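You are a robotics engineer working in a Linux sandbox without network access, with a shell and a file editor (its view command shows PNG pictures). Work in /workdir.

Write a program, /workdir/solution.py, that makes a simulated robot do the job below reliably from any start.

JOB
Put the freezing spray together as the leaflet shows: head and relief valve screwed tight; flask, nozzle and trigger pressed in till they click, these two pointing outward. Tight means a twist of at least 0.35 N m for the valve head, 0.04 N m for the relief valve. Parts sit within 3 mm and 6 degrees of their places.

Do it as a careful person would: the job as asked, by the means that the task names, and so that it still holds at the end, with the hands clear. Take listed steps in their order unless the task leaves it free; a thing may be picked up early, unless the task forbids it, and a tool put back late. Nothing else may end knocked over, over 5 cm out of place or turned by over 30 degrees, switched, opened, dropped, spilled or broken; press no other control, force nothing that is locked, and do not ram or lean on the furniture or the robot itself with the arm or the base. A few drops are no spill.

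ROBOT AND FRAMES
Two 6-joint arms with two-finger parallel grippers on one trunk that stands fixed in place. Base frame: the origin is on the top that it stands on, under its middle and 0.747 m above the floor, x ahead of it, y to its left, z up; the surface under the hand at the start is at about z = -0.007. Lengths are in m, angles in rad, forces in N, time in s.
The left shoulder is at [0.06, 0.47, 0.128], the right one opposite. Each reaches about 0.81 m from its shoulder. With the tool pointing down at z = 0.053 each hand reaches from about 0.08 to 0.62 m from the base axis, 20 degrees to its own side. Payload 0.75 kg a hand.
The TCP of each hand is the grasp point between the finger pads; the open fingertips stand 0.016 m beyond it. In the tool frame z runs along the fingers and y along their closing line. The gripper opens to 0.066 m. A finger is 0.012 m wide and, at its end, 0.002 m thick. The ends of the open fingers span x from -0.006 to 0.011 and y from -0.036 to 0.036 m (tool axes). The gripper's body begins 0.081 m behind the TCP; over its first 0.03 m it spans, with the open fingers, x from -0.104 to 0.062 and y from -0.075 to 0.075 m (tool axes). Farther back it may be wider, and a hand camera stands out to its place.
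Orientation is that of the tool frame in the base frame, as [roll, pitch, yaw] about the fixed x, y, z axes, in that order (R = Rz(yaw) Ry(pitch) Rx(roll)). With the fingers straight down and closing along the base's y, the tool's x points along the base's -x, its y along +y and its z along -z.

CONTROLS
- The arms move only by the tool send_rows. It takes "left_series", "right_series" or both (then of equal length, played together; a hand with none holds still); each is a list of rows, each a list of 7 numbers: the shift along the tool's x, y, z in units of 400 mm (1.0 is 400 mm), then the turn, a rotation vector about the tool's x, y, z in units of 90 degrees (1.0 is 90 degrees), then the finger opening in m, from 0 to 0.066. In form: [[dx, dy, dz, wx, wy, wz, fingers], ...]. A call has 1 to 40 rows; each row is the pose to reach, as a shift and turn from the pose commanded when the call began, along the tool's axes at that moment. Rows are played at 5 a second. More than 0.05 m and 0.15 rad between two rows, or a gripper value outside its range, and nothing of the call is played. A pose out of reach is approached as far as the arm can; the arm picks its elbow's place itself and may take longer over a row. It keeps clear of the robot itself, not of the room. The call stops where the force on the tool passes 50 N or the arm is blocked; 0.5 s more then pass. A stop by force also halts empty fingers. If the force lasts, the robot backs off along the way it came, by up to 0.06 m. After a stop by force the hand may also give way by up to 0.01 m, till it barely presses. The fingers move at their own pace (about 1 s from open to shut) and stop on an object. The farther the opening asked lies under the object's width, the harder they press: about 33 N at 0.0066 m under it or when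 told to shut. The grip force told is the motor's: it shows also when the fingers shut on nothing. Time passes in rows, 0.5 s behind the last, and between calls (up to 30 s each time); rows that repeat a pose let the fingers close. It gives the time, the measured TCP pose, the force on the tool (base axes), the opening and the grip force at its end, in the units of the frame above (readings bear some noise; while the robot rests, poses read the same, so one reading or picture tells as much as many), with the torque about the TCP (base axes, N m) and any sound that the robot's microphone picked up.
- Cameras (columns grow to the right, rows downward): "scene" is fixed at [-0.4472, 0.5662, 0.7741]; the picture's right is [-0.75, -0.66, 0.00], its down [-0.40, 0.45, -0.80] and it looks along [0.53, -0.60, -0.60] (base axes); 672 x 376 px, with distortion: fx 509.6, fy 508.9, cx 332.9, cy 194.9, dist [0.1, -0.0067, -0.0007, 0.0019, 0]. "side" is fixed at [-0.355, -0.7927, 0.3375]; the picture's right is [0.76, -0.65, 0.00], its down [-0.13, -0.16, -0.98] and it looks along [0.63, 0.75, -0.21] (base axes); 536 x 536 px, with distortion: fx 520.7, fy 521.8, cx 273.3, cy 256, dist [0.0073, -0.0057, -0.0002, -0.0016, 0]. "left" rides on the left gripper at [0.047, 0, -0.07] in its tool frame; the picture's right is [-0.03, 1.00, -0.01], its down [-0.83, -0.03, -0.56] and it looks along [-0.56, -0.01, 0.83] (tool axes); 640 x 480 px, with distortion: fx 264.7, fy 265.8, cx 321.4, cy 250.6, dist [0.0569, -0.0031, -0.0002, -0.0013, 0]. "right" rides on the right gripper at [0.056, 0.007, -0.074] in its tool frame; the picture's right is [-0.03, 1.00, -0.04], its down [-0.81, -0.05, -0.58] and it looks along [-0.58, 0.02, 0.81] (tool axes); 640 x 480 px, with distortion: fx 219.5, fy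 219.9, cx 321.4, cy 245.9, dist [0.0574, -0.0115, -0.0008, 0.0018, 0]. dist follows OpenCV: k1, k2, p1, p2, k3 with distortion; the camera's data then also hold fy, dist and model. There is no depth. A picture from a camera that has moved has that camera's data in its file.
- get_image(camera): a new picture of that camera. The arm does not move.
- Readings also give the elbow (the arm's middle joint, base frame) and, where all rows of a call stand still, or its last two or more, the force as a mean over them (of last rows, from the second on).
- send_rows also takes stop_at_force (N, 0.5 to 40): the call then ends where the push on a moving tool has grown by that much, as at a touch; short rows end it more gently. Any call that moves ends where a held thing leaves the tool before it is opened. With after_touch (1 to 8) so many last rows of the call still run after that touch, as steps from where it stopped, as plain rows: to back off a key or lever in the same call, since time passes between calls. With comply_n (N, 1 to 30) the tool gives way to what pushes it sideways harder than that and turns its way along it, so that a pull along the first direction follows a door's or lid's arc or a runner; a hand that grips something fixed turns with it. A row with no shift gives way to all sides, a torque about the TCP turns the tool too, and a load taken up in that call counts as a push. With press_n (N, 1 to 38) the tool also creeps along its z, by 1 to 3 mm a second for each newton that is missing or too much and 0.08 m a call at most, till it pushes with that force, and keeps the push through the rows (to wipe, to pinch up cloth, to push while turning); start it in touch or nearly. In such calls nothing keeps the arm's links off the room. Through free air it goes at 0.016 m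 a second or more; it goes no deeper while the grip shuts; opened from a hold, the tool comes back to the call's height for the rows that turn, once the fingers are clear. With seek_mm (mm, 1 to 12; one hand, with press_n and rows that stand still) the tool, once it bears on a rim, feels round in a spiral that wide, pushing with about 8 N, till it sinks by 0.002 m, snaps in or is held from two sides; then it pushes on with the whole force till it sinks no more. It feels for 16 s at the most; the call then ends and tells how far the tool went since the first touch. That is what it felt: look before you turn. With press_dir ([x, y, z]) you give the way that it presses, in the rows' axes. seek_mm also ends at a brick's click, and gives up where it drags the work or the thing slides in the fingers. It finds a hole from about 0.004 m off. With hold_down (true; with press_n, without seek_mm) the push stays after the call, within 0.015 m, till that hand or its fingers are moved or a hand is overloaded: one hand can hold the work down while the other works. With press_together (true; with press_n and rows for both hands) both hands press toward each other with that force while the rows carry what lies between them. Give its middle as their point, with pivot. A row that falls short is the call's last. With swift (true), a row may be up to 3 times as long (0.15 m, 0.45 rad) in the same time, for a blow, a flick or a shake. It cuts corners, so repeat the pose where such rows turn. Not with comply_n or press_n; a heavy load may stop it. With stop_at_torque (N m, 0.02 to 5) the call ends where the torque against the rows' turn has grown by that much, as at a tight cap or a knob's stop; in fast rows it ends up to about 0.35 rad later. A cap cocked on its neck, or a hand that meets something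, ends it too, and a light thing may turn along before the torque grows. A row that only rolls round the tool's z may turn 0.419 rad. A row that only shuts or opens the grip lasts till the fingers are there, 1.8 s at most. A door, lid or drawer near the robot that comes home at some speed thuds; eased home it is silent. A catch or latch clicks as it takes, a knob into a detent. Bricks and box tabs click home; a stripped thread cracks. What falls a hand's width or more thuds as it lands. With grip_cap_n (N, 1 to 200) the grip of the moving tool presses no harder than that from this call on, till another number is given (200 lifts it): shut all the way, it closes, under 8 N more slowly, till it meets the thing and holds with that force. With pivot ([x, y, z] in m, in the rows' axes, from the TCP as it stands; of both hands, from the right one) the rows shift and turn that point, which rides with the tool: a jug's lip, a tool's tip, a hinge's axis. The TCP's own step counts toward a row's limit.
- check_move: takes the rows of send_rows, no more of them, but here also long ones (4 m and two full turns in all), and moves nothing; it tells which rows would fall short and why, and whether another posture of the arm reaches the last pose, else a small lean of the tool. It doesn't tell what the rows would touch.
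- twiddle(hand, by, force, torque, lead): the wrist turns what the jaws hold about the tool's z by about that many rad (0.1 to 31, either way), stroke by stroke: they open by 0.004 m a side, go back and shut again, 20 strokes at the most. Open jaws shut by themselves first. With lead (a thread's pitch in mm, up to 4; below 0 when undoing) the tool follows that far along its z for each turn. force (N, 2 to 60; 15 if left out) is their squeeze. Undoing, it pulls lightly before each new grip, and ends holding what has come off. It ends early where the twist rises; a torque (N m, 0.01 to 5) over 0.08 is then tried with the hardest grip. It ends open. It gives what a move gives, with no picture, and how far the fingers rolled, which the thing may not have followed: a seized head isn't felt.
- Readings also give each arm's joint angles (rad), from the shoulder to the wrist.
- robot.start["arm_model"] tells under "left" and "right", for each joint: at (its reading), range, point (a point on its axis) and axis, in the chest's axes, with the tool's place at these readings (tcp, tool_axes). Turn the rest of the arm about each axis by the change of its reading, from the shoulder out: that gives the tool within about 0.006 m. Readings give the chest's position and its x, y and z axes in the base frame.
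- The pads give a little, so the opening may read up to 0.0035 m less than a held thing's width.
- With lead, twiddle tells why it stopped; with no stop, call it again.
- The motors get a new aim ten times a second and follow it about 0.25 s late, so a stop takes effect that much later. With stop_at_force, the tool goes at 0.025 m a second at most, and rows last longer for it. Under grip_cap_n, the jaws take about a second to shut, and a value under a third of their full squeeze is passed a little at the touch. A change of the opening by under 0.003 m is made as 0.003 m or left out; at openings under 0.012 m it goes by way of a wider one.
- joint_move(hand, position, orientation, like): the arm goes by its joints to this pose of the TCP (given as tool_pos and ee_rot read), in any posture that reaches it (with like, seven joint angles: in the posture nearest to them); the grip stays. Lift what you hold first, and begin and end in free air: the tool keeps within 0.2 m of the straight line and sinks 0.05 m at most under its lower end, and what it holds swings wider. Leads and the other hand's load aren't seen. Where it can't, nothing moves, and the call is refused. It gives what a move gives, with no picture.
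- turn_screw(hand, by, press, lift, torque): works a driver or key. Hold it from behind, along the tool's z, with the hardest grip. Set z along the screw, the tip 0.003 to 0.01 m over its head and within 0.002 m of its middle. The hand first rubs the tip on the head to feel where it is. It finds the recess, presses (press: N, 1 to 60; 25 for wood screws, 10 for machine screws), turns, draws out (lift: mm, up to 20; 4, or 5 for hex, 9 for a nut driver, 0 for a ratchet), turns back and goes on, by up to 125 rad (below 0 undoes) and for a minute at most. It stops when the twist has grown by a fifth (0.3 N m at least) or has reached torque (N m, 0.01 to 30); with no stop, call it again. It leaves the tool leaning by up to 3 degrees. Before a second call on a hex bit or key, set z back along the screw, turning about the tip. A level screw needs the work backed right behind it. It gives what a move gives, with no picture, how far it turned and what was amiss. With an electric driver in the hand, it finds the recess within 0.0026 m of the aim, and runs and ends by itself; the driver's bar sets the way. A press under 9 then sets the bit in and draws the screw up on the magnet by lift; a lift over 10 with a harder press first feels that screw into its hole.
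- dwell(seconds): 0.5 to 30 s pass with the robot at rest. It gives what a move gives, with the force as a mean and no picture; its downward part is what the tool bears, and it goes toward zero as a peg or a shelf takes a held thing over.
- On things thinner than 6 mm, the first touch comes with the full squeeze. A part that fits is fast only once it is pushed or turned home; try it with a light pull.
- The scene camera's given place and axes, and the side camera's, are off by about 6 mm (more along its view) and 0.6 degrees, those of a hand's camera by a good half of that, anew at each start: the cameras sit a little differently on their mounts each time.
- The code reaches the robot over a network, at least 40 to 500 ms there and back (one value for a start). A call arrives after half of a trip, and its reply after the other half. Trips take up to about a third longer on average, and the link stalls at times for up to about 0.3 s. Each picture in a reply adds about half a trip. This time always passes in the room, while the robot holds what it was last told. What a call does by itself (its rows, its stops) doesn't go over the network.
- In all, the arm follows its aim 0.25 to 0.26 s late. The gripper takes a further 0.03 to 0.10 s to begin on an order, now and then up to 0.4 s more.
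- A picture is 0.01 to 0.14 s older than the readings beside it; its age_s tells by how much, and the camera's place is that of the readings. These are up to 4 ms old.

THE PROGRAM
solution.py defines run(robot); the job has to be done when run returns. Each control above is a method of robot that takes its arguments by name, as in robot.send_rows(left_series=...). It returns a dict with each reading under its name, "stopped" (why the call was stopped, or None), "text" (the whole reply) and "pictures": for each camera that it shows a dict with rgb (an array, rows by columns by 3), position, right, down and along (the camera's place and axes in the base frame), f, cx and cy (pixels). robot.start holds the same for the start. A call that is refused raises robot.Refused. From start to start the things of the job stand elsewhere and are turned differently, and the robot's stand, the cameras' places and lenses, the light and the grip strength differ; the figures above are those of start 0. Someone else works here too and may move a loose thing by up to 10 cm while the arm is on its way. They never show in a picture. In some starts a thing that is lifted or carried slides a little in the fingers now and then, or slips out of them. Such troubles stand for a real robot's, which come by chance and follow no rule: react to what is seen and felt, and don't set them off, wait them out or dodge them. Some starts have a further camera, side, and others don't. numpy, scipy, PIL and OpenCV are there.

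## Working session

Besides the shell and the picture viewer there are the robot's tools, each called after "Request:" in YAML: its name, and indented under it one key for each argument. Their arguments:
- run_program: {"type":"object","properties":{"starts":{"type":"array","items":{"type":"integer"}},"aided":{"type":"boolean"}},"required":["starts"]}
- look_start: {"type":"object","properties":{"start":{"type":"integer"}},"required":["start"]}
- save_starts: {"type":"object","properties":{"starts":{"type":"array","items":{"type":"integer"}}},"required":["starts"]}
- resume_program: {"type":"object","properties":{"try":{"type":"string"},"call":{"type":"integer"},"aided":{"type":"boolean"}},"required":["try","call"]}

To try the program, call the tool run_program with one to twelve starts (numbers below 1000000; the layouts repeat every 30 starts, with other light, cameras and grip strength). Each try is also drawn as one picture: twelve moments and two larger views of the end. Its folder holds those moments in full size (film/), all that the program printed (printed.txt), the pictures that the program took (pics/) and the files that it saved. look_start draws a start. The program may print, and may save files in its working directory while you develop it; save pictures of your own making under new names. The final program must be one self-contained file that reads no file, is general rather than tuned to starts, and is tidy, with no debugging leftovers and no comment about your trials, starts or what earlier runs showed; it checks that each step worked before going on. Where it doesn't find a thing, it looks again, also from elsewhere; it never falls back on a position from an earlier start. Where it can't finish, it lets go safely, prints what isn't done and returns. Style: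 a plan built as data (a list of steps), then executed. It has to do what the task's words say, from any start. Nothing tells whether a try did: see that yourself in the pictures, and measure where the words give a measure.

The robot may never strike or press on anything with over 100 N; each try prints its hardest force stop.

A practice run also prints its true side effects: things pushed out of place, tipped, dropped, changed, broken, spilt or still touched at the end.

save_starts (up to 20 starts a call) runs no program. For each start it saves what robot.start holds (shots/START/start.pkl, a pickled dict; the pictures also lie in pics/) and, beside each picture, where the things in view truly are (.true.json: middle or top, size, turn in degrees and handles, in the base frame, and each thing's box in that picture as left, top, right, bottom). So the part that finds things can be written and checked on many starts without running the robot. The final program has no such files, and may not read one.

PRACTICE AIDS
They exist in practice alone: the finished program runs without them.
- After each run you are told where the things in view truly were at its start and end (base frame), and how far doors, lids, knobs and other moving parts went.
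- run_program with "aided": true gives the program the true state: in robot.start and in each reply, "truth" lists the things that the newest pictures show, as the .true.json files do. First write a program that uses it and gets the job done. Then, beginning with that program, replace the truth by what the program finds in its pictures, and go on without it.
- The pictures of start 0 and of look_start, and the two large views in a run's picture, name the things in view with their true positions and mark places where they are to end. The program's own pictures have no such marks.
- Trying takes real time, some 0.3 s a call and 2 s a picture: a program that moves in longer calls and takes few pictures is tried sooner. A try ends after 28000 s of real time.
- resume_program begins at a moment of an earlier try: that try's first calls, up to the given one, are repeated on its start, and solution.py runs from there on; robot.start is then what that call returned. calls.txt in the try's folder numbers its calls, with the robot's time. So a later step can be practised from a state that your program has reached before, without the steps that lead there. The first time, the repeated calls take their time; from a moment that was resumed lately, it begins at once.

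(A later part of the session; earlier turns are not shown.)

```bash
cd /workdir && cat lib/d_pictures.py lib/e_belief.py
```

```text
# ---------------------------------------------------------------- pictures

def ramp(value, low, high):
    return np.clip((value - low) / (high - low), 0, 1)


def likeness(colour, rgb):
    """How well pixels fit a named colour, from 0 to 1."""
    r, g, b = np.moveaxis(np.log(rgb + 8), -1, 0)
    light = ramp(rgb.max(-1), 45, 85)
    return {
        "black": lambda: ramp(rgb.max(-1), 125, 85),
        "blue": lambda: ramp(b - r, 0.35, 0.7),
        "red": lambda: ramp(r - g, 0.4, 0.7),
        "orange": lambda: ramp(r - g, 0.2, 0.4) * ramp(r - b, 0.5, 0.8),
        "green": lambda: ramp(g - r, 0.15, 0.35),
        "brass": lambda: ramp(g - b, 0.3, 0.55) * ramp(r - g, 0.65, 0.45),
        "steel": lambda: light,
        "white": lambda: light,
    }[colour]()


def remap(image, pixels):
    flat = pixels.reshape(len(pixels), -1, 2).astype(np.float32)
    found = cv2.remap(image, flat, None, cv2.INTER_LINEAR, borderMode=cv2.BORDER_REPLICATE)
    return found.reshape(pixels.shape[:-1] + image.shape[2:])


class Picture:
    """One camera picture with its lens and the pose that the robot states for it."""

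    def __init__(self, data):
        self.rgb = cv2.GaussianBlur(np.asarray(data["rgb"], np.float32), (0, 0), 0.7)
        self.size = np.array(self.rgb.shape[1::-1])
        axes = np.array([data["right"], data["down"], data["along"]]).T
        self.stated = frame(data["position"], Rotation.from_matrix(axes).as_matrix())
        self.focal = np.array([data["f"], data.get("fy", data["f"])])
        self.centre = np.array([data["cx"], data["cy"]])
        self.dist = data.get("dist", np.zeros(5))
        self.edges, self.edge_maps = None, {}

    def project(self, points):
        """Pixels of points given in the camera's frame."""
        k1, k2, p1, p2, k3 = self.dist
        x, y = np.moveaxis(points[..., :2] / np.maximum(points[..., 2:], 1e-4), -1, 0)
        r2 = np.minimum(x * x + y * y, 3.5)
        radial = 1 + r2 * (k1 + r2 * (k2 + r2 * k3))
        xy, xx, yy = (np.clip(v, -3.5, 3.5) for v in (x * y, x * x, y * y))
        bent = np.stack([x * radial + 2 * p1 * xy + p2 * (r2 + 2 * xx),
                         y * radial + 2 * p2 * xy + p1 * (r2 + 2 * yy)], -1)
        return bent * self.focal + self.centre

    def contains(self, pixels, margin=4):
        return np.all((pixels > margin) & (pixels < self.size - 1 - margin), axis=-1)

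    def edge_map(self, colour, level):
        """Edges beside this colour, in eight directions stacked; each level halves the size."""
        if self.edges is None:
            gx, gy = (cv2.transform(cv2.Sobel(self.rgb, -1, i, 1 - i, scale=1 / 8),
                                    np.eye(3) - 0.13) for i in (1, 0))
            xx, xy, yy = (np.einsum("ijk,ijk->ij", u, v) for u, v in ((gx, gx), (gx, gy), (gy, gy)))
            angle = np.arange(8, dtype=np.float32)[:, None, None] * (np.pi / 4)
            slope = np.sqrt(abs((xx + yy) / 2 + (xx - yy) / 2 * np.cos(angle) + xy * np.sin(angle)))
            slope = np.maximum(slope - 1.5 * np.roll(slope, 4, 0), 0)
            self.edges = slope ** 2 / (slope ** 2 + 9)
        if colour not in self.edge_maps:
            near = cv2.dilate(likeness(colour, self.rgb), np.ones((5, 5)))
            maps = [np.vstack(self.edges * near)]
            for _ in range(4):
                maps.append(cv2.pyrDown(cv2.dilate(maps[-1], np.ones((3, 3))) + maps[-1]) / 2)
            self.edge_maps[colour] = maps
        return self.edge_maps[colour][level]

    def edge_offsets(self, pixels, normals, reach):
        """How far along each normal the nearest clear edge lies, and its strength."""
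        along = np.arange(-reach - 1, reach + 1.01, 0.5)
        across = normals[:, ::-1] * [1, -1]
        grid = (pixels[:, None, None] + normals[:, None, None] * along[:, None, None]
                + across[:, None, None] * np.array([-1.2, 0, 1.2])[:, None])
        profile = remap(self.rgb, grid).mean(2)
        change = profile[:, 2:] - profile[:, :-2]
        slope = norm(change - 0.4 * change.mean(-1, keepdims=True))
        left, mid, right = slope[:, :-2], slope[:, 1:-1], slope[:, 2:]
        merit = mid * (mid >= left) * (mid > right) * np.exp(-(along[2:-2] / reach) ** 2)
        best = merit.argmax(1)
        left, mid, right, merit = (v[np.arange(len(best)), best] for v in (left, mid, right, merit))
        fine = 0.25 * (right - left) / np.maximum(2 * mid - left - right, 1e-6)
        return along[2:-2][best] + np.clip(fine, -0.25, 0.25), mid * (merit > 0)


class Body:
    """A shape at a pose and a size."""

    def __init__(self, shape, pose, scale=1.0):
        self.shape, self.pose, self.factor = shape, pose, scale * MM

    def local(self, points):
        return (points - self.pose[:3, 3]) @ self.pose[:3, :3] / self.factor

    def world(self, points):
        return apply(self.pose, np.asarray(points) * self.factor)

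    def blocks(self, points, ends):
        return self.shape.blocks(self.local(points), self.local(ends))


class Outline:
    """The edge samples of a body that a camera at some pose would see."""

    def __init__(self, picture, camera, body, screens=()):
        eye, view = camera[:3, 3], inverse(camera)
        points, steps, out, kind, owner = body.shape.edges(body.local(eye))
        colour = body.shape.colours[owner]
        index = np.flatnonzero((kind != HIDDEN) & (colour != "rough"))
        lifted = body.world(points + 0.25 * out)
        index = index[~body.blocks(lifted[index], eye)]
        self.whole = len(index)
        seen = apply(view, lifted[index])
        index = index[picture.contains(picture.project(seen)) & (seen[:, 2] > 0.01)]
        for screen in screens:
            index = index[~screen.blocks(body.world(points[index] + out[index]), eye)]
            index = index[~screen.blocks(lifted[index], eye)]
        self.index, self.kind, self.colour = index, kind[index], colour[index]
        self.points = body.world(points[index])
        self.pixels = picture.project(apply(view, self.points))
        ahead, outside = (picture.project(apply(view, body.world(points[index] + 0.1 * v[index])))
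                          - self.pixels for v in (steps, out))
        self.lengths = 10 * norm(ahead)
        self.weights = np.minimum(self.lengths, 8)
        self.normals = unit(ahead)[:, ::-1] * [1, -1]
        self.normals *= np.where(dot(self.normals, outside) < 0, -1, 1)[:, None]
        moved = picture.project(apply(view, self.points[:, None] + 1e-5 * np.eye(3)))
        self.pull = dot(moved - self.pixels[:, None], self.normals[:, None]) / 1e-5

    def slopes(self, pose):
        """Pixels along the normals for each unit of a twist of the samples about this pose."""
        return np.c_[self.pull, np.cross(self.points - pose[:3, 3], self.pull)]


# ---------------------------------------------------------------- what is known, and how well

class Belief:
    """A Kalman filter over small corrections to poses, joint readings and the things' size."""

    def __init__(self):
        self.mean, self.cov = np.zeros(0), np.zeros((0, 0))

    def add(self, sigmas):
        slots = len(self.mean) + np.arange(len(sigmas))
        self.mean, self.cov = (np.pad(v, (0, len(sigmas))) for v in (self.mean, self.cov))
        self.loosen(slots, sigmas)
        return slots

    def loosen(self, slots, sigmas):
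        self.cov[slots, slots] += np.square(sigmas)

    def fade(self, slots, keep, sigmas):
        """Keep only this share of what is known about some corrections."""
        self.mean[slots] *= keep
        self.cov[slots] *= keep
        self.cov[:, slots] *= keep
        self.loosen(slots, np.sqrt(1 - keep ** 2) * sigmas)

    def update(self, slopes, prior, information, pull):
        gain = self.cov @ slopes.T @ np.linalg.inv(np.eye(len(pull)) + information @ prior)
        self.mean += gain @ pull
        self.cov -= gain @ information @ slopes @ self.cov
        self.cov = (self.cov + self.cov.T) / 2


class Node:
    """An uncertain frame that rides on another one, or on the base frame."""

    def __init__(self, belief, parent=None, nominal=np.eye(4), sigmas=np.zeros(6)):
        self.belief, self.slots = belief, belief.add(sigmas)
        self.parent, self.nominal = parent, nominal

    def put(self, parent, nominal, sigmas):
        self.parent, self.nominal = parent, nominal
        self.belief.fade(self.slots, 0, sigmas)

    def loosen(self, sigmas):
        self.belief.loosen(self.slots, sigmas)

    @property
    def local(self):
        return nudged(self.nominal, self.belief.mean[self.slots])

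    @property
    def pose(self):
        return self.parent.pose @ self.local if self.parent else self.local

    def local_slopes(self):
        return np.eye(len(self.belief.mean))[self.slots]

    def slopes(self):
        """This frame's twist for each unit of each correction."""
        if not self.parent:
            return self.local_slopes()
        turn = self.parent.pose[:3, :3]
        return (carried(self.parent.slopes(), turn @ self.local[:3, 3])
                + np.kron(np.eye(2), turn) @ self.local_slopes())


JOINTS = [0, 1, 3, 4, 5, 6]


class Linkage:
    """An arm's kinematics as the motors know them."""

    def __init__(self, model, chest):
        self.rest, self.limits, points, axes = (np.array(model[key], float)[JOINTS]
                                                for key in ("at", "range", "point", "axis"))
        self.points, self.axes = points + chest, unit(axes)
        turn = Rotation.from_matrix(np.transpose(model["tool_axes"])).as_matrix()
        self.tool = frame(np.add(model["tcp"], chest), turn)

    def forward(self, joints):
        """The tool's pose, and its twist for each unit of each joint."""
        pose, points, axes = np.eye(4), [], []
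        for point, axis, angle in zip(self.points, self.axes, joints - self.rest):
            points.append(apply(pose, point))
            axes.append(pose[:3, :3] @ axis)
            turn = rot(axis * angle)
            pose = pose @ frame(point - turn @ point, turn)
        pose = pose @ self.tool
        return pose, np.c_[np.cross(axes, pose[:3, 3] - points), axes].T

    def solve(self, goal, joints):
        """The joint angles near the given ones that reach the goal; None if there are none."""
        for _ in range(40):
            pose, slopes = self.forward(joints)
            miss = twist_between(pose, goal)
            if norm(miss) < 1e-6:
                inside = (joints > self.limits[:, 0] + 0.03) & (joints < self.limits[:, 1] - 0.03)
                return joints if inside.all() else None
            step = np.linalg.solve(slopes.T @ slopes + 1e-5 * np.eye(6), slopes.T @ miss)
            joints = joints + step * min(1, 0.4 / abs(step).max())
        return None


class Tool(Node):
    """Where a hand truly is: its reading, corrected for the errors of the arm."""

    DRIFT = spread(0.7, 0.17)

    def __init__(self, belief, side, start):
        self.side = side
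        self.linkage = Linkage(start["arm_model"][side], start["chest position"])
        self.shoulder = self.linkage.points[0]
        mount = Node(belief, None, frame(self.shoulder), spread(8, 0.4))
        super().__init__(belief, mount, sigmas=self.DRIFT)
        self.errors = belief.add([0.03] * 6 + [0.02] * 2)
        self.joints = self.linkage.rest
        self.read(start)

    def read(self, reply):
        joints = np.array(reply[self.side + "_joint angles"])[JOINTS]
        self.belief.fade(self.slots, np.exp(-norm(joints - self.joints)), self.DRIFT)
        self.joints, self.opening = joints, reply[self.side + "_opening"]
        self.stated = frame(reply[self.side + "_tool_pos"],
                            Rotation.from_euler("xyz", reply[self.side + "_ee_rot"]).as_matrix())
        pose, self.jacobian = self.linkage.forward(joints)
        self.rounding = inverse(pose) @ self.stated

    @staticmethod
    def error_model(jacobian):
        """Each joint is off by a constant; shoulder and elbow also bend with their lever."""
        return np.c_[np.eye(6), np.diag(jacobian[2])[:, 1:3]]

    def true_joints(self):
        return self.joints + self.error_model(self.jacobian) @ self.belief.mean[self.errors]

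    @property
    def local(self):
        pose = self.linkage.forward(self.true_joints())[0] @ self.rounding
        return nudged(shifted(pose, -self.shoulder), self.belief.mean[self.slots])

    def local_slopes(self):
        slopes = super().local_slopes()
        jacobian = self.linkage.forward(self.true_joints())[1]
        slopes[:, self.errors] = jacobian @ self.error_model(self.jacobian)
        return slopes

    def joints_for(self, goal):
        """The joint readings at which the hand truly is at the goal; None if out of reach."""
        goal = nudged(inverse(self.parent.pose) @ goal, -self.belief.mean[self.slots])
        ahead = bearing(goal[:3, 3] - 0.2 * goal[:3, 2])
        roll = wrap(ahead - bearing(goal[:3, 1]) + np.pi / 2)
        sense, tilt = self.linkage.axes[0, 2], np.arctan2(norm(goal[:2, 2]), -goal[2, 2])
        guess = np.array([sense * ahead, 0, 1.6 + 0.7 * tilt, 0, 1.5 - 1.7 * tilt, sense * roll])
        joints = self.linkage.solve(shifted(goal, self.shoulder) @ inverse(self.rounding), guess)
        if joints is None:
            return None
        errors = self.error_model(self.linkage.forward(joints)[1])
        return joints - errors @ self.belief.mean[self.errors]

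    def body(self, pose=None, opening=None):
        opening = self.opening if opening is None else opening
        return Body(gripper_shape(round(opening / MM, 1)), self.pose if pose is None else pose)
```

```bash
cd /workdir && cat lib/f_fitting.py lib/g_world.py lib/h_arm.py
```

```text
# ---------------------------------------------------------------- finding a shape in a picture

SCATTER = qmc.Sobol(6, seed=1).random(512)
SCATTER_NORMAL = ndtri(0.005 + 0.99 * SCATTER)


def edge_scores(picture, camera, outline, pivot, twists, level, count=90):
    """How well the outline lies on edges of its colour, for each of many twists about pivot."""
    share = np.cumsum(outline.weights) / outline.weights.sum()
    chosen = np.searchsorted(share, (np.arange(count) + 0.5) / count)
    turns = camera[:3, :3].T @ Rotation.from_rotvec(twists[:, 3:]).as_matrix()
    points = ((outline.points[chosen] - pivot) @ turns.transpose(0, 2, 1)
              + apply(inverse(camera), pivot + twists[:, :3])[:, None])
    pixels = picture.project(points)
    inside = picture.contains(pixels)
    direction = np.round(bearing(outline.normals[chosen].T) / np.pi * 8) % 8
    pixels[..., 1] += direction * picture.size[1]
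    scores = np.zeros(inside.shape)
    for colour in set(outline.colour[chosen]):
        mine = outline.colour[chosen] == colour
        scores[:, mine] = remap(picture.edge_map(colour, level), pixels[:, mine] / 2 ** level)
    return (scores * inside).mean(1)


class Fit:
    """Where a picture shows a body, as a twist from where it is expected with some covariance."""

    def __init__(self, picture, camera, body, screens, prior):
        self.picture, self.camera, self.body = picture, camera, body
        self.screens, self.prior = screens, prior
        self.twist = np.zeros(6)
        self.support = self.seen = self.length = 0.0
        if self.hunt():
            self.polish()

    @property
    def pose(self):
        return nudged(self.body.pose, self.twist)

    def outline(self):
        body = Body(self.body.shape, self.pose, self.body.factor / MM)
        outline = Outline(self.picture, self.camera, body, self.screens)
        self.seen, self.length = len(outline.index) / max(outline.whole, 1), outline.lengths.sum()
        return outline if len(outline.index) >= 10 and self.length > 30 else None

    def hunt(self):
        """Try many twists, and narrow them down on the best."""
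        outline = self.outline()
        if not outline:
            return False
        root = np.linalg.cholesky(self.prior)
        slopes = outline.slopes(self.pose) @ root * np.sqrt(2 / len(outline.index))
        _, sway, ways = np.linalg.svd(slopes, full_matrices=False)
        width, place = sway[0] * 1.3, np.zeros(6)
        while width > 1:
            tries = SCATTER_NORMAL * np.minimum(width / (sway + 1e-9), 1.3) @ ways
            level = int(np.clip(np.log2(width) - 0.3, 0, 4))
            scores = edge_scores(self.picture, self.camera, outline, self.pose[:3, 3],
                                 tries @ root.T, level)
            scores *= np.exp(-0.004 * norm(place + tries) ** 2)
            order = np.argsort(-scores)[:8]
            close = norm((tries[order] - tries[order[0]]) @ ways.T * sway) < 1.5 * width
            place = place + tries[order[close]].mean(0)
            self.twist, width = root @ place, width * 0.65
            outline = self.outline()
            if not outline:
                return False
        return True

    def polish(self):
        """Pull the outline onto the nearest edges, and count how much of it they bear out."""
        for reach in (5, 3.5, 2.5, 2, 2):
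            outline = self.outline()
            if not outline:
                return
            offsets, strength = self.picture.edge_offsets(outline.pixels, outline.normals, reach)
            trust = ramp(strength, 1.5, 4) * self.colouring(outline, offsets)
            weights = (trust * np.minimum(1, outline.lengths / 5) * (3 / reach) ** 2
                       / (1 + (2.5 * offsets / reach) ** 2) ** 2)
            slopes = outline.slopes(self.pose)
            self.information = slopes.T @ (slopes * weights[:, None])
            self.pull = slopes.T @ (weights * offsets) + self.information @ self.twist
            self.twist = self.prior @ np.linalg.solve(np.eye(6) + self.information @ self.prior,
                                                      self.pull)
        self.support = np.average(trust * ramp(abs(offsets), 1.6, 0.8), weights=outline.weights)

    def colouring(self, outline, offsets):
        """How well the pixels just inside the edges fit the body's colours."""
        depths = offsets[:, None] - np.array([1, 2, 3])
        rgb = remap(self.picture.rgb,
                    outline.pixels[:, None] + outline.normals[:, None] * depths[..., None])
        fits = np.zeros(len(offsets))
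        for colour in set(outline.colour):
            mine = outline.colour == colour
            fits[mine] = likeness(colour, rgb[mine]).max(1)
        return fits

    @property
    def surprise(self):
        return np.sqrt(self.twist @ np.linalg.solve(self.prior, self.twist))


# ---------------------------------------------------------------- the scene

class Thing(Node):
    """A part of the spray, or the stand. It has no parent until it has been found."""

    def __init__(self, belief, name):
        super().__init__(belief)
        self.name, self.shape = name, SHAPES[name]


class View:
    """A hand camera's picture with the readings at which it was taken."""

    def __init__(self, tool, reply, data):
        self.tool, self.reply, self.picture = tool, reply, Picture(data)


class World:
    """The places of the things and of the hands, kept up to date from the hands' pictures."""

    def __init__(self, start):
        self.belief = belief = Belief()
        self.size = belief.add([0.04])
        self.table = Node(belief, None, frame(-0.005 * Z))
        self.things = {name: Thing(belief, name) for name in SHAPES}
        self.tools = {side: Tool(belief, side, start) for side in ("left", "right")}
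        self.cameras = {
            tool: Node(belief, tool, inverse(tool.stated) @ Picture(start["pictures"][side]).stated,
                       spread(2.6, 0.2))
            for side, tool in self.tools.items()}

    @property
    def scale(self):
        return 0.97 * np.exp(self.belief.mean[self.size[0]])

    def body(self, thing):
        return Body(thing.shape, thing.pose, self.scale)

    def screens(self, thing):
        return ([tool.body() for tool in self.tools.values()]
                + [self.body(other) for other in self.things.values()
                   if other.parent and other is not thing])

    def sight_fingers(self, view):
        """Learn how the camera sits on the hand from where it sees the fingers."""
        view.tool.read(view.reply)
        camera = self.cameras[view.tool]
        slopes = -carried(camera.local_slopes(), -camera.local[:3, 3])
        prior = slopes @ self.belief.cov @ slopes.T + np.diag(spread(0.15, 0.1) ** 2)
        fit = Fit(view.picture, camera.local, view.tool.body(np.eye(4)), (), prior)
        if fit.support > 0.6:
            self.belief.update(slopes, prior, fit.information, fit.pull)
        return fit

    def fit(self, thing, view):
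        view.tool.read(view.reply)
        camera, body = self.cameras[view.tool], self.body(thing)
        ray = body.pose[:3, 3] - camera.pose[:3, 3]
        slopes = thing.slopes() - carried(camera.slopes(), ray)
        slopes[:3, self.size[0]] -= ray
        prior = slopes @ self.belief.cov @ slopes.T + self.model_error(body, ray)
        fit = Fit(view.picture, camera.pose, body, self.screens(thing), prior)
        fit.slopes = slopes
        return fit

    @staticmethod
    def model_error(body, ray):
        """What a fit may be off by because the shape and its blurred edges are not quite true."""
        blur = np.hypot(0.1, 0.7 * norm(ray))
        error = np.diag(spread(blur, blur / body.shape.radius / DEG) ** 2)
        error[:3, :3] += np.outer(ray, ray) * (blur / body.shape.radius) ** 2
        return error

    def accept(self, fit):
        self.belief.update(fit.slopes, fit.prior, fit.information, fit.pull)


# ---------------------------------------------------------------- the arms

class Setback(Exception):
    """A step did not go as planned."""


def pointing(yaw, tilt=0.0):
    """The tool's axes with the camera facing yaw and the fingers tilted that way from down."""
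    return rot(Z * yaw) @ rot(-Y * tilt) @ np.diag([-1.0, 1.0, -1.0])


class Arm:
    """Moves a hand to true poses, aiming past each joint's sag and friction."""

    FRICTION = np.array([2.4, 13, 6, 2, 2.8, 2]) * 1e-3
    SCATTER = np.array([1.2, 2.5, 4, 0.8, 2.2, 1.2]) * 1e-3
    STIFFNESS = np.array([200, 290, 450, 60, 60, 20])

    def __init__(self, job, side):
        self.job, self.side = job, side
        self.tool = job.world.tools[side]
        self.aim, self.fingers = self.tool.joints, self.tool.opening
        self.bias = np.zeros(6)
        self.inward = -np.sign(self.tool.shoulder[1]) * np.pi / 2

    @property
    def pose(self):
        return self.tool.pose

    def reading(self, name):
        return np.array(self.job.reply[f"{self.side}_{name}"])

    def joints_for(self, goal):
        joints = self.tool.joints_for(goal)
        if joints is None:
            raise Setback(f"the {self.side} arm does not reach")
        return joints

    def aim_for(self, joints, change, force=0.0):
        """The aim that leaves the joints here after a change, pressing down with a force."""
        lift = self.tool.linkage.forward(joints)[1][2]
        lever = abs(lift[1])
        sag = np.array([0, 0.06 * lever - 0.006, 0.016 * lever, 0, 0, 0]) + self.bias
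        friction = self.FRICTION + np.array([0, 0.018 * (lever - 0.3), 0, 0, 0, 0])
        sense = np.sign(change) * (abs(change) > 0.0005)
        return joints - sag + sense * friction - lift * force / self.STIFFNESS

    def send(self, aims, **options):
        """Play joint aims as rows."""
        for first in range(0, len(aims), 40):
            back = inverse(self.tool.linkage.forward(self.aim)[0])
            steps = [back @ self.tool.linkage.forward(aim)[0] for aim in aims[first:first + 40]]
            rows = [np.r_[s[:3, 3] / 0.4, rotvec(s[:3, :3]) / (np.pi / 2), self.fingers].tolist()
                    for s in steps]
            reply = self.job.call("send_rows", **{self.side + "_series": rows}, **options)
            self.aim = aims[first + len(rows) - 1]
            if reply["stopped"]:
                self.aim = self.tool.joints
                raise Setback(reply["stopped"])

    def anchor(self, joints=None):
        """Give the arm an absolute aim where it stands, so that later rows start from a known one."""
        joints = self.tool.joints if joints is None else joints
        self.aim = self.aim_for(joints, joints - self.tool.joints)
        pose = self.tool.linkage.forward(self.aim)[0]
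        self.job.call("joint_move", hand=self.side, position=pose[:3, 3].tolist(),
                      orientation=Rotation.from_matrix(pose[:3, :3]).as_euler("xyz").tolist(),
                      like=np.insert(self.aim, 2, 0).tolist())

    def move(self, *goals, step=0.033):
        """Go through the goals along straight lines."""
        aims, pose, joints = [], self.pose, self.tool.joints
        for goal in goals:
            way = twist_between(pose, goal)
            count = int(max(norm(way[:3]) / step, norm(way[3:]) / 0.09)) + 1
            for i in range(count):
                before, joints = joints, self.joints_for(nudged(pose, way * (i + 1) / count))
                aims.append(self.aim_for(joints, (joints - before) * count))
            pose = goal
        self.send(aims + aims[-1:] * 2)

    def correction(self, goal, lever, leeway):
        """A small joint change toward the goal by as few joints as will do, and the miss."""
        reach, weights = self.pose[:3, 2] * lever, 1 / leeway[:, None]
        miss = (weights * carried(twist_between(self.pose, goal)[:, None], reach))[:, 0]
        slopes = weights * carried(self.tool.jacobian, reach)
        options = []
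        for moving in product((0, 1), repeat=6):
            used = slopes * moving
            change = np.linalg.lstsq(used, miss, rcond=1e-3)[0]
            options.append((norm(used @ change - miss) ** 2 + np.sum((used * self.SCATTER) ** 2) / 2,
                            change))
        return min(options, key=lambda option: option[0])[1], norm(miss)

    def settle(self, goal, lever=0.0, leeway=spread([0.5, 0.5, 1.5], 0.8)):
        """Ease a point this far along the fingers onto its goal."""
        if self.correction(goal, lever, spread(6, 2))[1] > 1:
            self.move(goal, step=0.02)
        for _ in range(8):
            change, miss = self.correction(goal, lever, leeway)
            if miss < 1.2 or not change.any():
                return
            joints = self.tool.joints + change
            self.send([self.aim_for(joints, change)] * 2)
            self.bias = np.clip(self.bias + 0.3 * (self.tool.joints - joints), -0.012, 0.012)

    def grip(self, opening, **options):
        self.fingers = float(np.clip(opening, 0, 0.066))
        self.send([self.aim_for(self.tool.joints, np.zeros(6))] * 2, **options)
        self.send([self.aim], **options)

    def view(self):
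        data = self.job.robot.get_image(camera=self.side)["pictures"][self.side]
        return View(self.tool, self.job.reply, data)
```

```bash
cd /workdir && cat w/dev.py w/x0.py w/build.sh w/show.sh w/ld.py w/t1.py w/st.py
```

```text
# ======== development wrapper (not part of the final program)
import pickle,time,traceback
np.set_printoptions(precision=1,suppress=True,linewidth=220)
NAMES=dict(foot='spray foot',flask='spray flask',sleeve='insulating sleeve',ring='seal ring',tube='dip tube',head='valve head',valve='relief valve',nozzle='spray nozzle',trigger='spray trigger',stand='spray parts stand')
TRUTH={}; LOG=[]; TILES=[]; _out=open('log.txt','w')
def say(*a): _out.write(' '.join(str(x) for x in a)+'\n'); _out.flush()
_print=print
def print(*a): say('##',*a); _print(*a)
def tpose(n):
    T=TRUTH; k=T['spray flask']['size'][2]/.127 if 'spray parts stand' not in T else T['spray parts stand']['size'][0]/.22
    t=T[NAMES[n]]; R=rot(Z*(t.get('yaw',0)+(180 if n=='trigger' else 0))*DEG)
    z=t['foot_top_z'][0] if 'foot_top_z' in t else t['top_z']-.0045*k
    return frame(np.r_[t['centre'][:2],z+(.05*k if n=='trigger' else 0)]+R@X*k*dict(nozzle=-.0285,trigger=-.0155).get(n,0),R)
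def tile(fit,label='',S=200):
    o=fit.outline()
    if o is None: return None
    lo,hi=o.pixels.min(0),o.pixels.max(0); c=(lo+hi)/2; s=S*.7/max((hi-lo).max(),30)
    im=cv2.warpAffine(fit.picture.rgb[...,::-1].astype(np.uint8),np.array([[s,0,S/2-s*c[0]],[0,s,S/2-s*c[1]]]),(S,S),flags=cv2.INTER_CUBIC); im=(255*(im/255)**.8).astype(np.uint8)
    for u in o.pixels: cv2.circle(im,tuple(int(v) for v in ((u-c)*s+S/2)*8),6,(255,255,0),-1,cv2.LINE_AA,3)
    im=im[::-1,::-1].copy()
    for col,t in(((0,0,0),3),((0,255,255),1)): cv2.putText(im,f'{label} {fit.support:.2f} s{fit.seen:.1f} m{fit.surprise:.1f}',(2,12),0,.4,col,t)
    return im
class Short(dict):
    def __repr__(s): return f"<{s['name'].split()[-1]} {s['centre']} y{s.get('yaw')} t{s.get('tilt')} z{s.get('foot_top_z',s.get('top_z'))}>"
class Spy:
    def __init__(s,r): s.r=r; s.start=r.start; s.Refused=r.Refused; s.note(r.start,'start',{})
    def note(s,r,name,kw):
        TRUTH.update({t['name']:Short(t) for t in r.get('truth',[])}); LOG.append(dict(r,call=name,kw=kw,pictures={c:{**p,'rgb':None} for c,p in r.get('pictures',{}).items()}))
    def __getattr__(s,name):
        def f(**kw):
            r=getattr(s.r,name)(**kw); s.note(r,name,kw)
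            if 'time' in r:
                h=kw.get('hand') or('left' if 'left_series' in kw else 'right'); o={a:(len(b) if 'series' in a else np.round(b,3).tolist()) for a,b in kw.items() if a!='hand'}
                extra=[l for l in r['text'].split('\n') if not l.startswith(('time','left_','right_','chest','left joints','right joints')) and l.strip()]
                say(f"  {len(LOG)-1} t{r['time']} {name.replace('send_rows','')}{h[0] if 'hand' in kw else ''}",str(o).replace('_series','').replace("'",''),np.array(r[h+'_tool_pos'])*1000,'F',r[h+'_ft_force'],'T',r[h+'_wrist_torque'],f"op{r[h+'_opening']*1000:.1f} g{r[h+'_gripper_force']}",*extra)
            return r
        return f
_fit=World.fit; QUIET=[0]
def _logged(self,thing,view):
    f=_fit(self,thing,view); f.label=f"{view.n}{view.tool.side[0]} {thing.name}"
    if not QUIET[0] and f.seen>0:
        say(f'    fit {f.label} sup{f.support:.2f} seen{f.seen:.2f} len{f.length:.0f} m{f.surprise:.1f}',f.twist/spread(1,1)); t=tile(f,f.label)
        if t is not None: TILES.append(t)
    return f
World.fit=_logged
_vinit=View.__init__
def _vi(self,*a): _vinit(self,*a); self.n=len(LOG)-1
View.__init__=_vi
def _nodes(w): return [None,w.table,*w.things.values(),*w.tools.values(),*[t.parent for t in w.tools.values()],*w.cameras.values()]
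def _plain(o): return {k:v for k,v in vars(o).items() if isinstance(v,(int,float,str,np.ndarray,np.generic)) or (isinstance(v,(list,set)) and all(isinstance(x,str) for x in v))}
CALL0=[0]; START0=[None]
def checkpoint(j,name):
    w=j.world; N=_nodes(w); n=CALL0[0]+len(LOG)-1
    pickle.dump(dict(start=START0[0] or j.robot.start,call=n,belief=(w.belief.mean,w.belief.cov),nodes=[(N.index(x.parent),_plain(x)) for x in N[1:]],arms={h:_plain(a) for h,a in j.arms.items()},job=_plain(j),truth={k:dict(v) for k,v in TRUTH.items()}),open(f'ck_{name}.pkl','wb')); say('CHECKPOINT',name,n)
def restore(robot,path):
    d=pickle.load(open('/workdir/runs/'+path,'rb')); now=robot.start; robot.start=START0[0]=d['start']; j=Job(robot); j.reply=now; w=j.world; N=_nodes(w); CALL0[0]=d['call']
    w.belief.mean,w.belief.cov=d['belief']; vars(j).update(d['job']); TRUTH.update({k:Short(v) for k,v in d['truth'].items()})
    for x,(p,v) in zip(N[1:],d['nodes']): x.parent=N[p]; vars(x).update(v)
    for h,v in d['arms'].items(): vars(j.arms[h]).update(v)
    return j
_run=run
def run(robot):
    t0=time.time(); c0=time.process_time()
    try: _run(Spy(robot))
    except Exception: say(traceback.format_exc()); print("CRASH",traceback.format_exc()[-200:])
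    finally:
        print(f'{len(LOG)} calls, {time.time()-t0:.0f} s, cpu {time.process_time()-c0:.0f} s'); pickle.dump(LOG,open('log.pkl','wb'))
        for j in range(0,len(TILES),60):
            tl=TILES[j:j+60]
            while len(tl)%10: tl.append(0*tl[0])
            cv2.imwrite(f'fits{j//60}.jpg',np.vstack([np.hstack(tl[i:i+10]) for i in range(0,len(tl),10)]),[1,92])


class Job:
    def __init__(self, robot):
        self.robot, self.reply = robot, robot.start
        self.world = World(robot.start)
        self.arms = {side: Arm(self, side) for side in self.world.tools}
        for side, tool in self.world.tools.items():
            self.world.sight_fingers(View(tool, robot.start, robot.start["pictures"][side]))

    def call(self, control, **arguments):
        self.reply = getattr(self.robot, control)(**arguments)
        for tool in self.world.tools.values():
            tool.read(self.reply)
        return self.reply
    def look(s,arm,*names):
        v=arm.view(); w=s.world
        for n in names or 'foot sleeve head flask stand ring valve tube nozzle trigger'.split():
            if norm(w.things[n].pose[:3,3]-arm.pose[:3,3])>.36: continue
            f=w.fit(w.things[n],v)
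            if f.support>.55 and f.seen>(.2 if names else .5): w.accept(f)
    def begin(s):
        w=s.world
        for h,sg in(('left',1),('right',-1)):
            a=s.arms[h]; a.anchor(); P=a.pose; a.move(frame([.22,np.clip(P[1,3],-.4,.4),.24],P[:3,:3]),frame([.19,.36*sg,.22],pointing(-1.57*sg)))
        s.robot.get_image(camera='scene')
        for n,t in w.things.items():
            t.put(w.table,inverse(w.table.pose)@tpose(n),spread([5,5,.3],[.05,.05,5 if n in('head','stand') else 0]) if n in('foot','flask','sleeve','head','stand','ring','valve') else spread([5,5,1],[3,3,5]))
        for h,sg in(('left',1),('right',-1)):
            a=s.arms[h]
            for y in(.36,.27,.18,.09): a.move(frame([.18,y*sg,.22],pointing(-1.57*sg))); s.look(a)
            a.move(frame([.19,.36*sg,.22],pointing(-1.57*sg)))

    def at(s,*p): return frame(np.array(p)*s.world.scale*MM)
    def take(s,a,n,z,width,yaw=None,shut=0.,gap=.016,**kw):
        t=s.world.things[n]; yaw=a.inward-bearing(t.pose[:3,0]) if yaw is None else yaw
        G=s.at(0,0,z)@frame(rotation=pointing(yaw))@frame([-.003,0,0]); g=t.pose@G
        s.transit(a,shifted(g,.075*Z)); a.grip(width*s.world.scale*MM+gap); s.look(a); g=t.pose@G
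        a.settle(shifted(g,.04*Z)); s.look(a,n); g=t.pose@G
        a.settle(shifted(g,.025*Z)); a.move(shifted(g,.003*Z),step=.008); a.settle(g); s.look(a,n); say('grasp miss',twist_between(t.pose@G,a.pose)/spread(1,1))
        a.grip(shut,**kw); t.put(a.tool,inverse(a.pose)@t.pose,spread([1,1,1],[1,2,1.5])); s.look(a,n)
        a.move(shifted(g,.03*Z),step=.008); s.look(a,n); say('in hand',twist_between(inverse(G),t.local)/spread(1,1),TRUTH[NAMES[n]])
    def transit(s,a,g,z=.21):
        P=a.pose; a.move(shifted(P,Z*max(0,z-P[2,3])),shifted(g,Z*max(0,z-g[2,3])),g)
    def park(s,a): s.transit(a,frame([.19,-.36*np.sign(a.inward),.22],pointing(a.inward)))
    def goal(s,a,n,seat,yaw):
        t=s.world.things[n]; g=seat@inverse(t.local)
        return g if yaw is None else seat@frame(rotation=rot(Z*wrap(yaw-bearing(-g[:3,0]))))@inverse(t.local)
    def put(s,a,n,on,at,entry,force,yaw='in',turn=0,z=.21):
        w=s.world; t=w.things[n]; b=w.things[on]; yaw=a.inward if yaw=='in' else yaw; S=s.at(*at)@frame(rotation=rot(Z*turn)); e=entry*MM*w.scale
        G=lambda:s.goal(a,n,b.pose@S,yaw); g=G(); lever=t.local[2,3]; stack=[m for m in s.stack]
        s.transit(a,shifted(g,Z*(e+.012)+g[:3,0]*.04+g[:3,1]*.03) if yaw is not None else shifted(g,Z*.04),z); s.look(a,*stack,n)
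        a.settle(shifted(G(),Z*(e+.006)),lever); s.look(a,*stack,n); g=G()
        a.settle(shifted(g,Z*(e+.003)),lever); F=0
        for i in range(40):
            h=a.pose[2,3]-g[2,3]; tg=shifted(g,Z*(h-(.003 if h>e-.006 or h<.014 or (n=='sleeve' and h>.08) else .01)))
            ch=a.joints_for(tg)-a.tool.joints if F<6 else np.array([0,.004,0,0,0,0]); a.send([a.aim_for(a.tool.joints+ch,ch,F)]*3)
            m=twist_between(b.pose@S,t.pose); say('sink',n,F,a.reading('ft_force'),m[:3]*1000,twist_between(g,a.pose)[3:]/DEG)
            if j_heard(s) or (force==0 and m[2]<-.0015): break
            if h-(a.pose[2,3]-g[2,3])>.003 and h>.01: F=0
            if h-(a.pose[2,3]-g[2,3])<.001:
                if F>force: break
                F+=3 if F<6 else 5
        s.look(a,*stack,n); say(TRUTH[NAMES[n]],TRUTH[NAMES[on]])
        a.send([a.aim_for(a.tool.joints,np.zeros(6))]*2); s.S=S,b
    def let_go(s,a,n,op=.066):
        t=s.world.things[n]; S,b=s.S; a.grip(op); S=S@frame(rotation=rot(Z*bearing((inverse(b.pose@S)@t.pose)[:3,0])))
        t.put(b,S,spread([.7,.7,4],[1,1,3])); s.world.things['foot'].loosen(spread([1,1,0],0)); s.stack.append(n)
        a.move(shifted(a.pose,Z*max(.045,.18-a.pose[2,3])),step=.01); s.look(a,*s.stack); say('seated',twist_between(S,t.local)/spread(1,1),TRUTH[NAMES[n]])
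def j_heard(s): return s.reply.get('heard')
#!/bin/bash
# build.sh [final | experiment files...]
cd /workdir
if [ "$1" = final ]; then cat lib/*.py > solution.py; else cat lib/*.py "$@" w/dev.py > solution.py; fi
python3 -m py_compile solution.py && wc -l solution.py
#!/bin/bash
# brief log of the newest (or given) run
d=${1:-$(ls -d /workdir/runs/* | tail -1)}
grep -v "^    fit" $d/log.txt | grep -E -v "^  [0-9].* g[0-9.]+( stops so far.*N)?$" | cut -c1-${2:-230}
import glob,pickle,sys,os,time
PIXEL_SHIFT=float(os.environ.get('PS',0))
for _f in sorted(glob.glob('/workdir/lib/*.py')): exec(compile(open(_f).read(),_f,'exec'))
np.set_printoptions(precision=2,suppress=True,linewidth=200)
def tool(r,h): return frame(r[h+'_tool_pos'],Rotation.from_euler('xyz',r[h+'_ee_rot']).as_matrix())
def canvas(pic,s=2): return cv2.resize((255*(pic.rgb[...,::-1]/255)**.7).astype(np.uint8),None,fx=s,fy=s,interpolation=cv2.INTER_CUBIC)
def dots(im,px,col=(0,255,255),s=2):
    for u in px: cv2.circle(im,tuple(int(v) for v in np.round(((u+.5)*s-.5)*8)),5,col,-1,cv2.LINE_AA,3)
NAMES=dict(foot='spray foot',flask='spray flask',sleeve='insulating sleeve',ring='seal ring',tube='dip tube',head='valve head',valve='relief valve',nozzle='spray nozzle',trigger='spray trigger',stand='spray parts stand')
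def tpose(T,n,k):
    t=T[NAMES[n]]; R=rot(Z*(t.get('yaw',0)+(180 if n=='trigger' else 0))*DEG)
    z=t['foot_top_z'][0] if 'foot_top_z' in t else t['top_z']-.0045*k
    return frame(np.r_[t['centre'][:2],z+(.05*k if n=='trigger' else 0)]+R@X*k*dict(nozzle=-.0285,trigger=-.0155).get(n,0),R)
def tile(fit,label='',S=240):
    o=fit.outline()
    if o is None: return np.zeros((S,S,3),np.uint8)
    lo,hi=o.pixels.min(0),o.pixels.max(0); c=(lo+hi)/2; s=S*.8/(hi-lo).max()
    im=cv2.warpAffine((255*(fit.picture.rgb[...,::-1]/255)**.8).astype(np.uint8),np.array([[s,0,S/2-s*c[0]],[0,s,S/2-s*c[1]]]),(S,S),flags=cv2.INTER_CUBIC)
    for u in o.pixels: cv2.circle(im,tuple(int(v) for v in ((u-c)*s+S/2)*8),6,(255,255,0),-1,cv2.LINE_AA,3)
    im=im[::-1,::-1].copy(); cv2.putText(im,f'{label} {fit.support:.2f} s{fit.seen:.1f}',(2,12),0,.42,(0,0,0),3); cv2.putText(im,f'{label} {fit.support:.2f} s{fit.seen:.1f}',(2,12),0,.42,(0,255,255),1); return im
def sheet(tl,cols=8,out='/workdir/w/a.png'):
    tl=list(tl)
    while len(tl)%cols: tl.append(0*tl[0])
    cv2.imwrite(out,np.vstack([np.hstack(tl[i:i+cols]) for i in range(0,len(tl),cols)]))
exec(open('/workdir/w/ld.py').read())
L=pickle.load(open(f'runs/007_start{sys.argv[1]}/log.pkl','rb')); T={}
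for r in L: T.update({t['name']:t for t in r.get('truth',[])})
k=T['spray parts stand']['size'][0]/.22
np.set_printoptions(precision=1); w=World(L[0]); tl=[]
for h in w.tools:
    f=w.sight_fingers(View(w.tools[h],L[0],L[0]['pictures'][h])); tl.append(tile(f,h))
for n,t in w.things.items():
    t.put(w.table,inverse(w.table.pose)@tpose(T,n,k),spread([5,5,.3],[.05,.05,5 if n in('head','stand') else 0]) if n in('foot','flask','sleeve','head','stand','ring','valve') else spread([5,5,1],[3,3,5]))
for i,r in enumerate(L[1:]):
    if 'time' in r: last=r; continue
    (h,c),=r['pictures'].items()
    if h not in w.tools: continue
    v=View(w.tools[h],last,c); t0=time.time(); o=''
    for n in 'foot sleeve head flask stand ring valve tube nozzle trigger'.split():
        f=w.fit(w.things[n],v)
        if f.seen<.5 or norm(f.body.pose[:3,3]-f.camera[:3,3])>.42: continue
        o+=f' {n} {f.support:.2f}/{f.surprise:.1f}'; tl.append(tile(f,f'{i}{n}',200))
        if f.support>.5: w.accept(f)
    if len(sys.argv)>2: print(i,h,f'{time.time()-t0:.1f}s k={w.scale:.3f}/{k:.3f}',o)
sheet([cv2.resize(t,(200,200)) for t in tl],10)
print(f'k={w.scale:.3f}/{k:.3f}',' '.join(f"{n}{twist_between(tpose(T,n,k),t.pose)[:3]*1000}" for n,t in w.things.items()))
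import json,glob,pickle,numpy as np,cv2
def truth(i):
    T={}
    for f in glob.glob(f'/workdir/shots/{i}/pics/*.true.json'):
        for t in json.load(open(f))['things']: T[t['name']]=t
    return T
if __name__=='__main__':
  for i in list(range(30))+[30,47,77,1017,51,53,55,37,41]:
    T=truth(i)
    if 'spray parts stand' not in T: print(i,'nostand',T['dip tube']); continue
    s=T['spray parts stand']; a=np.radians(s['yaw']); R=np.array([[np.cos(a),np.sin(a)],[-np.sin(a),np.cos(a)]]); k=s['size'][0]/.22
    o=f"{i:3d} k={k:.3f}"
    for n in('dip tube','seal ring','relief valve','spray nozzle','spray trigger'):
        if n not in T: continue
        t=T[n]; o+=f" |{np.round(R@(np.array(t['centre'][:2])-s['centre'][:2])*1000/k).astype(int)}"
        if n[:5]=='spray': o+=f" y{(t['yaw']-s['yaw']+180)%360-180:.0f}"
        if t.get('tilt'): o+=f" T{t['tilt']}"
    print(o)
  tiles=[]
  for i in [17,21,23,25,26,27,7,11,13,16,19,22]:
    best=None
    for c in('scene','side'):
        for t in json.load(open(f'shots/{i}/pics/000_{c}.true.json'))['things']:
            if t['name']=='relief valve' or t['name']=='spray parts stand':
                cam=json.load(open(f'shots/{i}/pics/000_{c}.json'))
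                p=np.array(truth(i).get('spray parts stand',t)['centre'])-cam['position']; z=p@cam['along']
                u=int(cam['cx']+cam['f']*(p@cam['right'])/z); v=int(cam['cy']+cam['f']*(p@cam['down'])/z); r=cam['f']*.125/z
        im=cv2.imread(f'shots/{i}/pics/000_{c}.png')
        s=160/r
        tl=cv2.warpAffine(im,np.array([[s,0,160-s*u],[0,s,140-s*v]]),(320,280),flags=cv2.INTER_CUBIC)
        cv2.putText(tl,str(i),(5,25),0,.8,(0,255,255),2); tiles.append(tl)
  cv2.imwrite('w/z.png',np.vstack([np.hstack(tiles[r*6:r*6+6]) for r in range(4)]))
```

```bash
cd /workdir; cat w/x1.py; ls runs; ls runs/007_start7 runs/007_start7/pics | head -80
```

```text
def tr(j,*ns): j.robot.get_image(camera='left'); y=[TRUTH[NAMES[n]]['yaw'] for n in ns or 'flask head'.split()]; say(y,'rel',(y[1]-y[0])%360)
def run(robot):
    j=restore(robot,'018_start0/ck_tight.pkl'); A,B=j.arms['left'],j.arms['right']; w=j.world; T=w.things
    for t in w.tools.values(): t.read(j.reply)
    dn=A.joints_for(shifted(A.pose,-Z*.005))-A.tool.joints; q=A.tool.joints
    A.send([A.aim_for(q,dn,14*f) for f in(.5,1,1,1)])
    for a,n,st in [(-3,1,0),(-16,8,.4),(-16,8,.3),(-16,8,.2),(-16,8,.15),(-16,8,.1),(60,30,.15),(40,20,.2),(40,20,.25),(30,20,.3),(20,20,.35),(10,10,.45)]:
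        r=j.call('send_rows',right_series=[[0,0,0,0,0,a/90*(i+1)/n,0] for i in range(n)],pivot=[.003,0,0],**(dict(stop_at_torque=st) if st else {}))
        say(a,st,r['stopped'] and r['text'].split('stopped')[1][:12],B.reading('wrist_torque')[2]); tr(j)
        if a>0 and (TRUTH[NAMES['head']]['yaw']-TRUTH[NAMES['flask']]['yaw'])%360<204: break
004_start0
005_start0
006_start1
007_start11
007_start19
007_start22
007_start23
007_start26
007_start7
008_start0
009_start0
010_start0
011_start0
012_start0
013_start0
014_start0
015_start0
016_start0
017_start0
018_start0
019_start0
020_start0
021_start0
022_start0
023_start0
024_start0
025_start0
026_start0
027_start0
028_start0
029_start0
runs/007_start7:
calls.txt
film
film.png
log.pkl
pics
printed.txt
solution.py

runs/007_start7/pics:
000_left.json
000_left.png
000_right.json
000_right.png
000_scene.json
000_scene.png
000_side.json
000_side.png
007_scene.json
007_scene.png
009_left.json
009_left.png
011_left.json
011_left.png
014_left.json
014_left.png
016_left.json
016_left.png
020_left.json
020_left.png
024_left.json
024_left.png
029_left.json
029_left.png
034_left.json
034_left.png
039_left.json
039_left.png
044_right.json
044_right.png
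046_right.json
046_right.png
048_right.json
048_right.png
051_right.json
051_right.png
054_right.json
054_right.png
059_right.json
059_right.png
064_right.json
064_right.png
068_right.json
068_right.png
```

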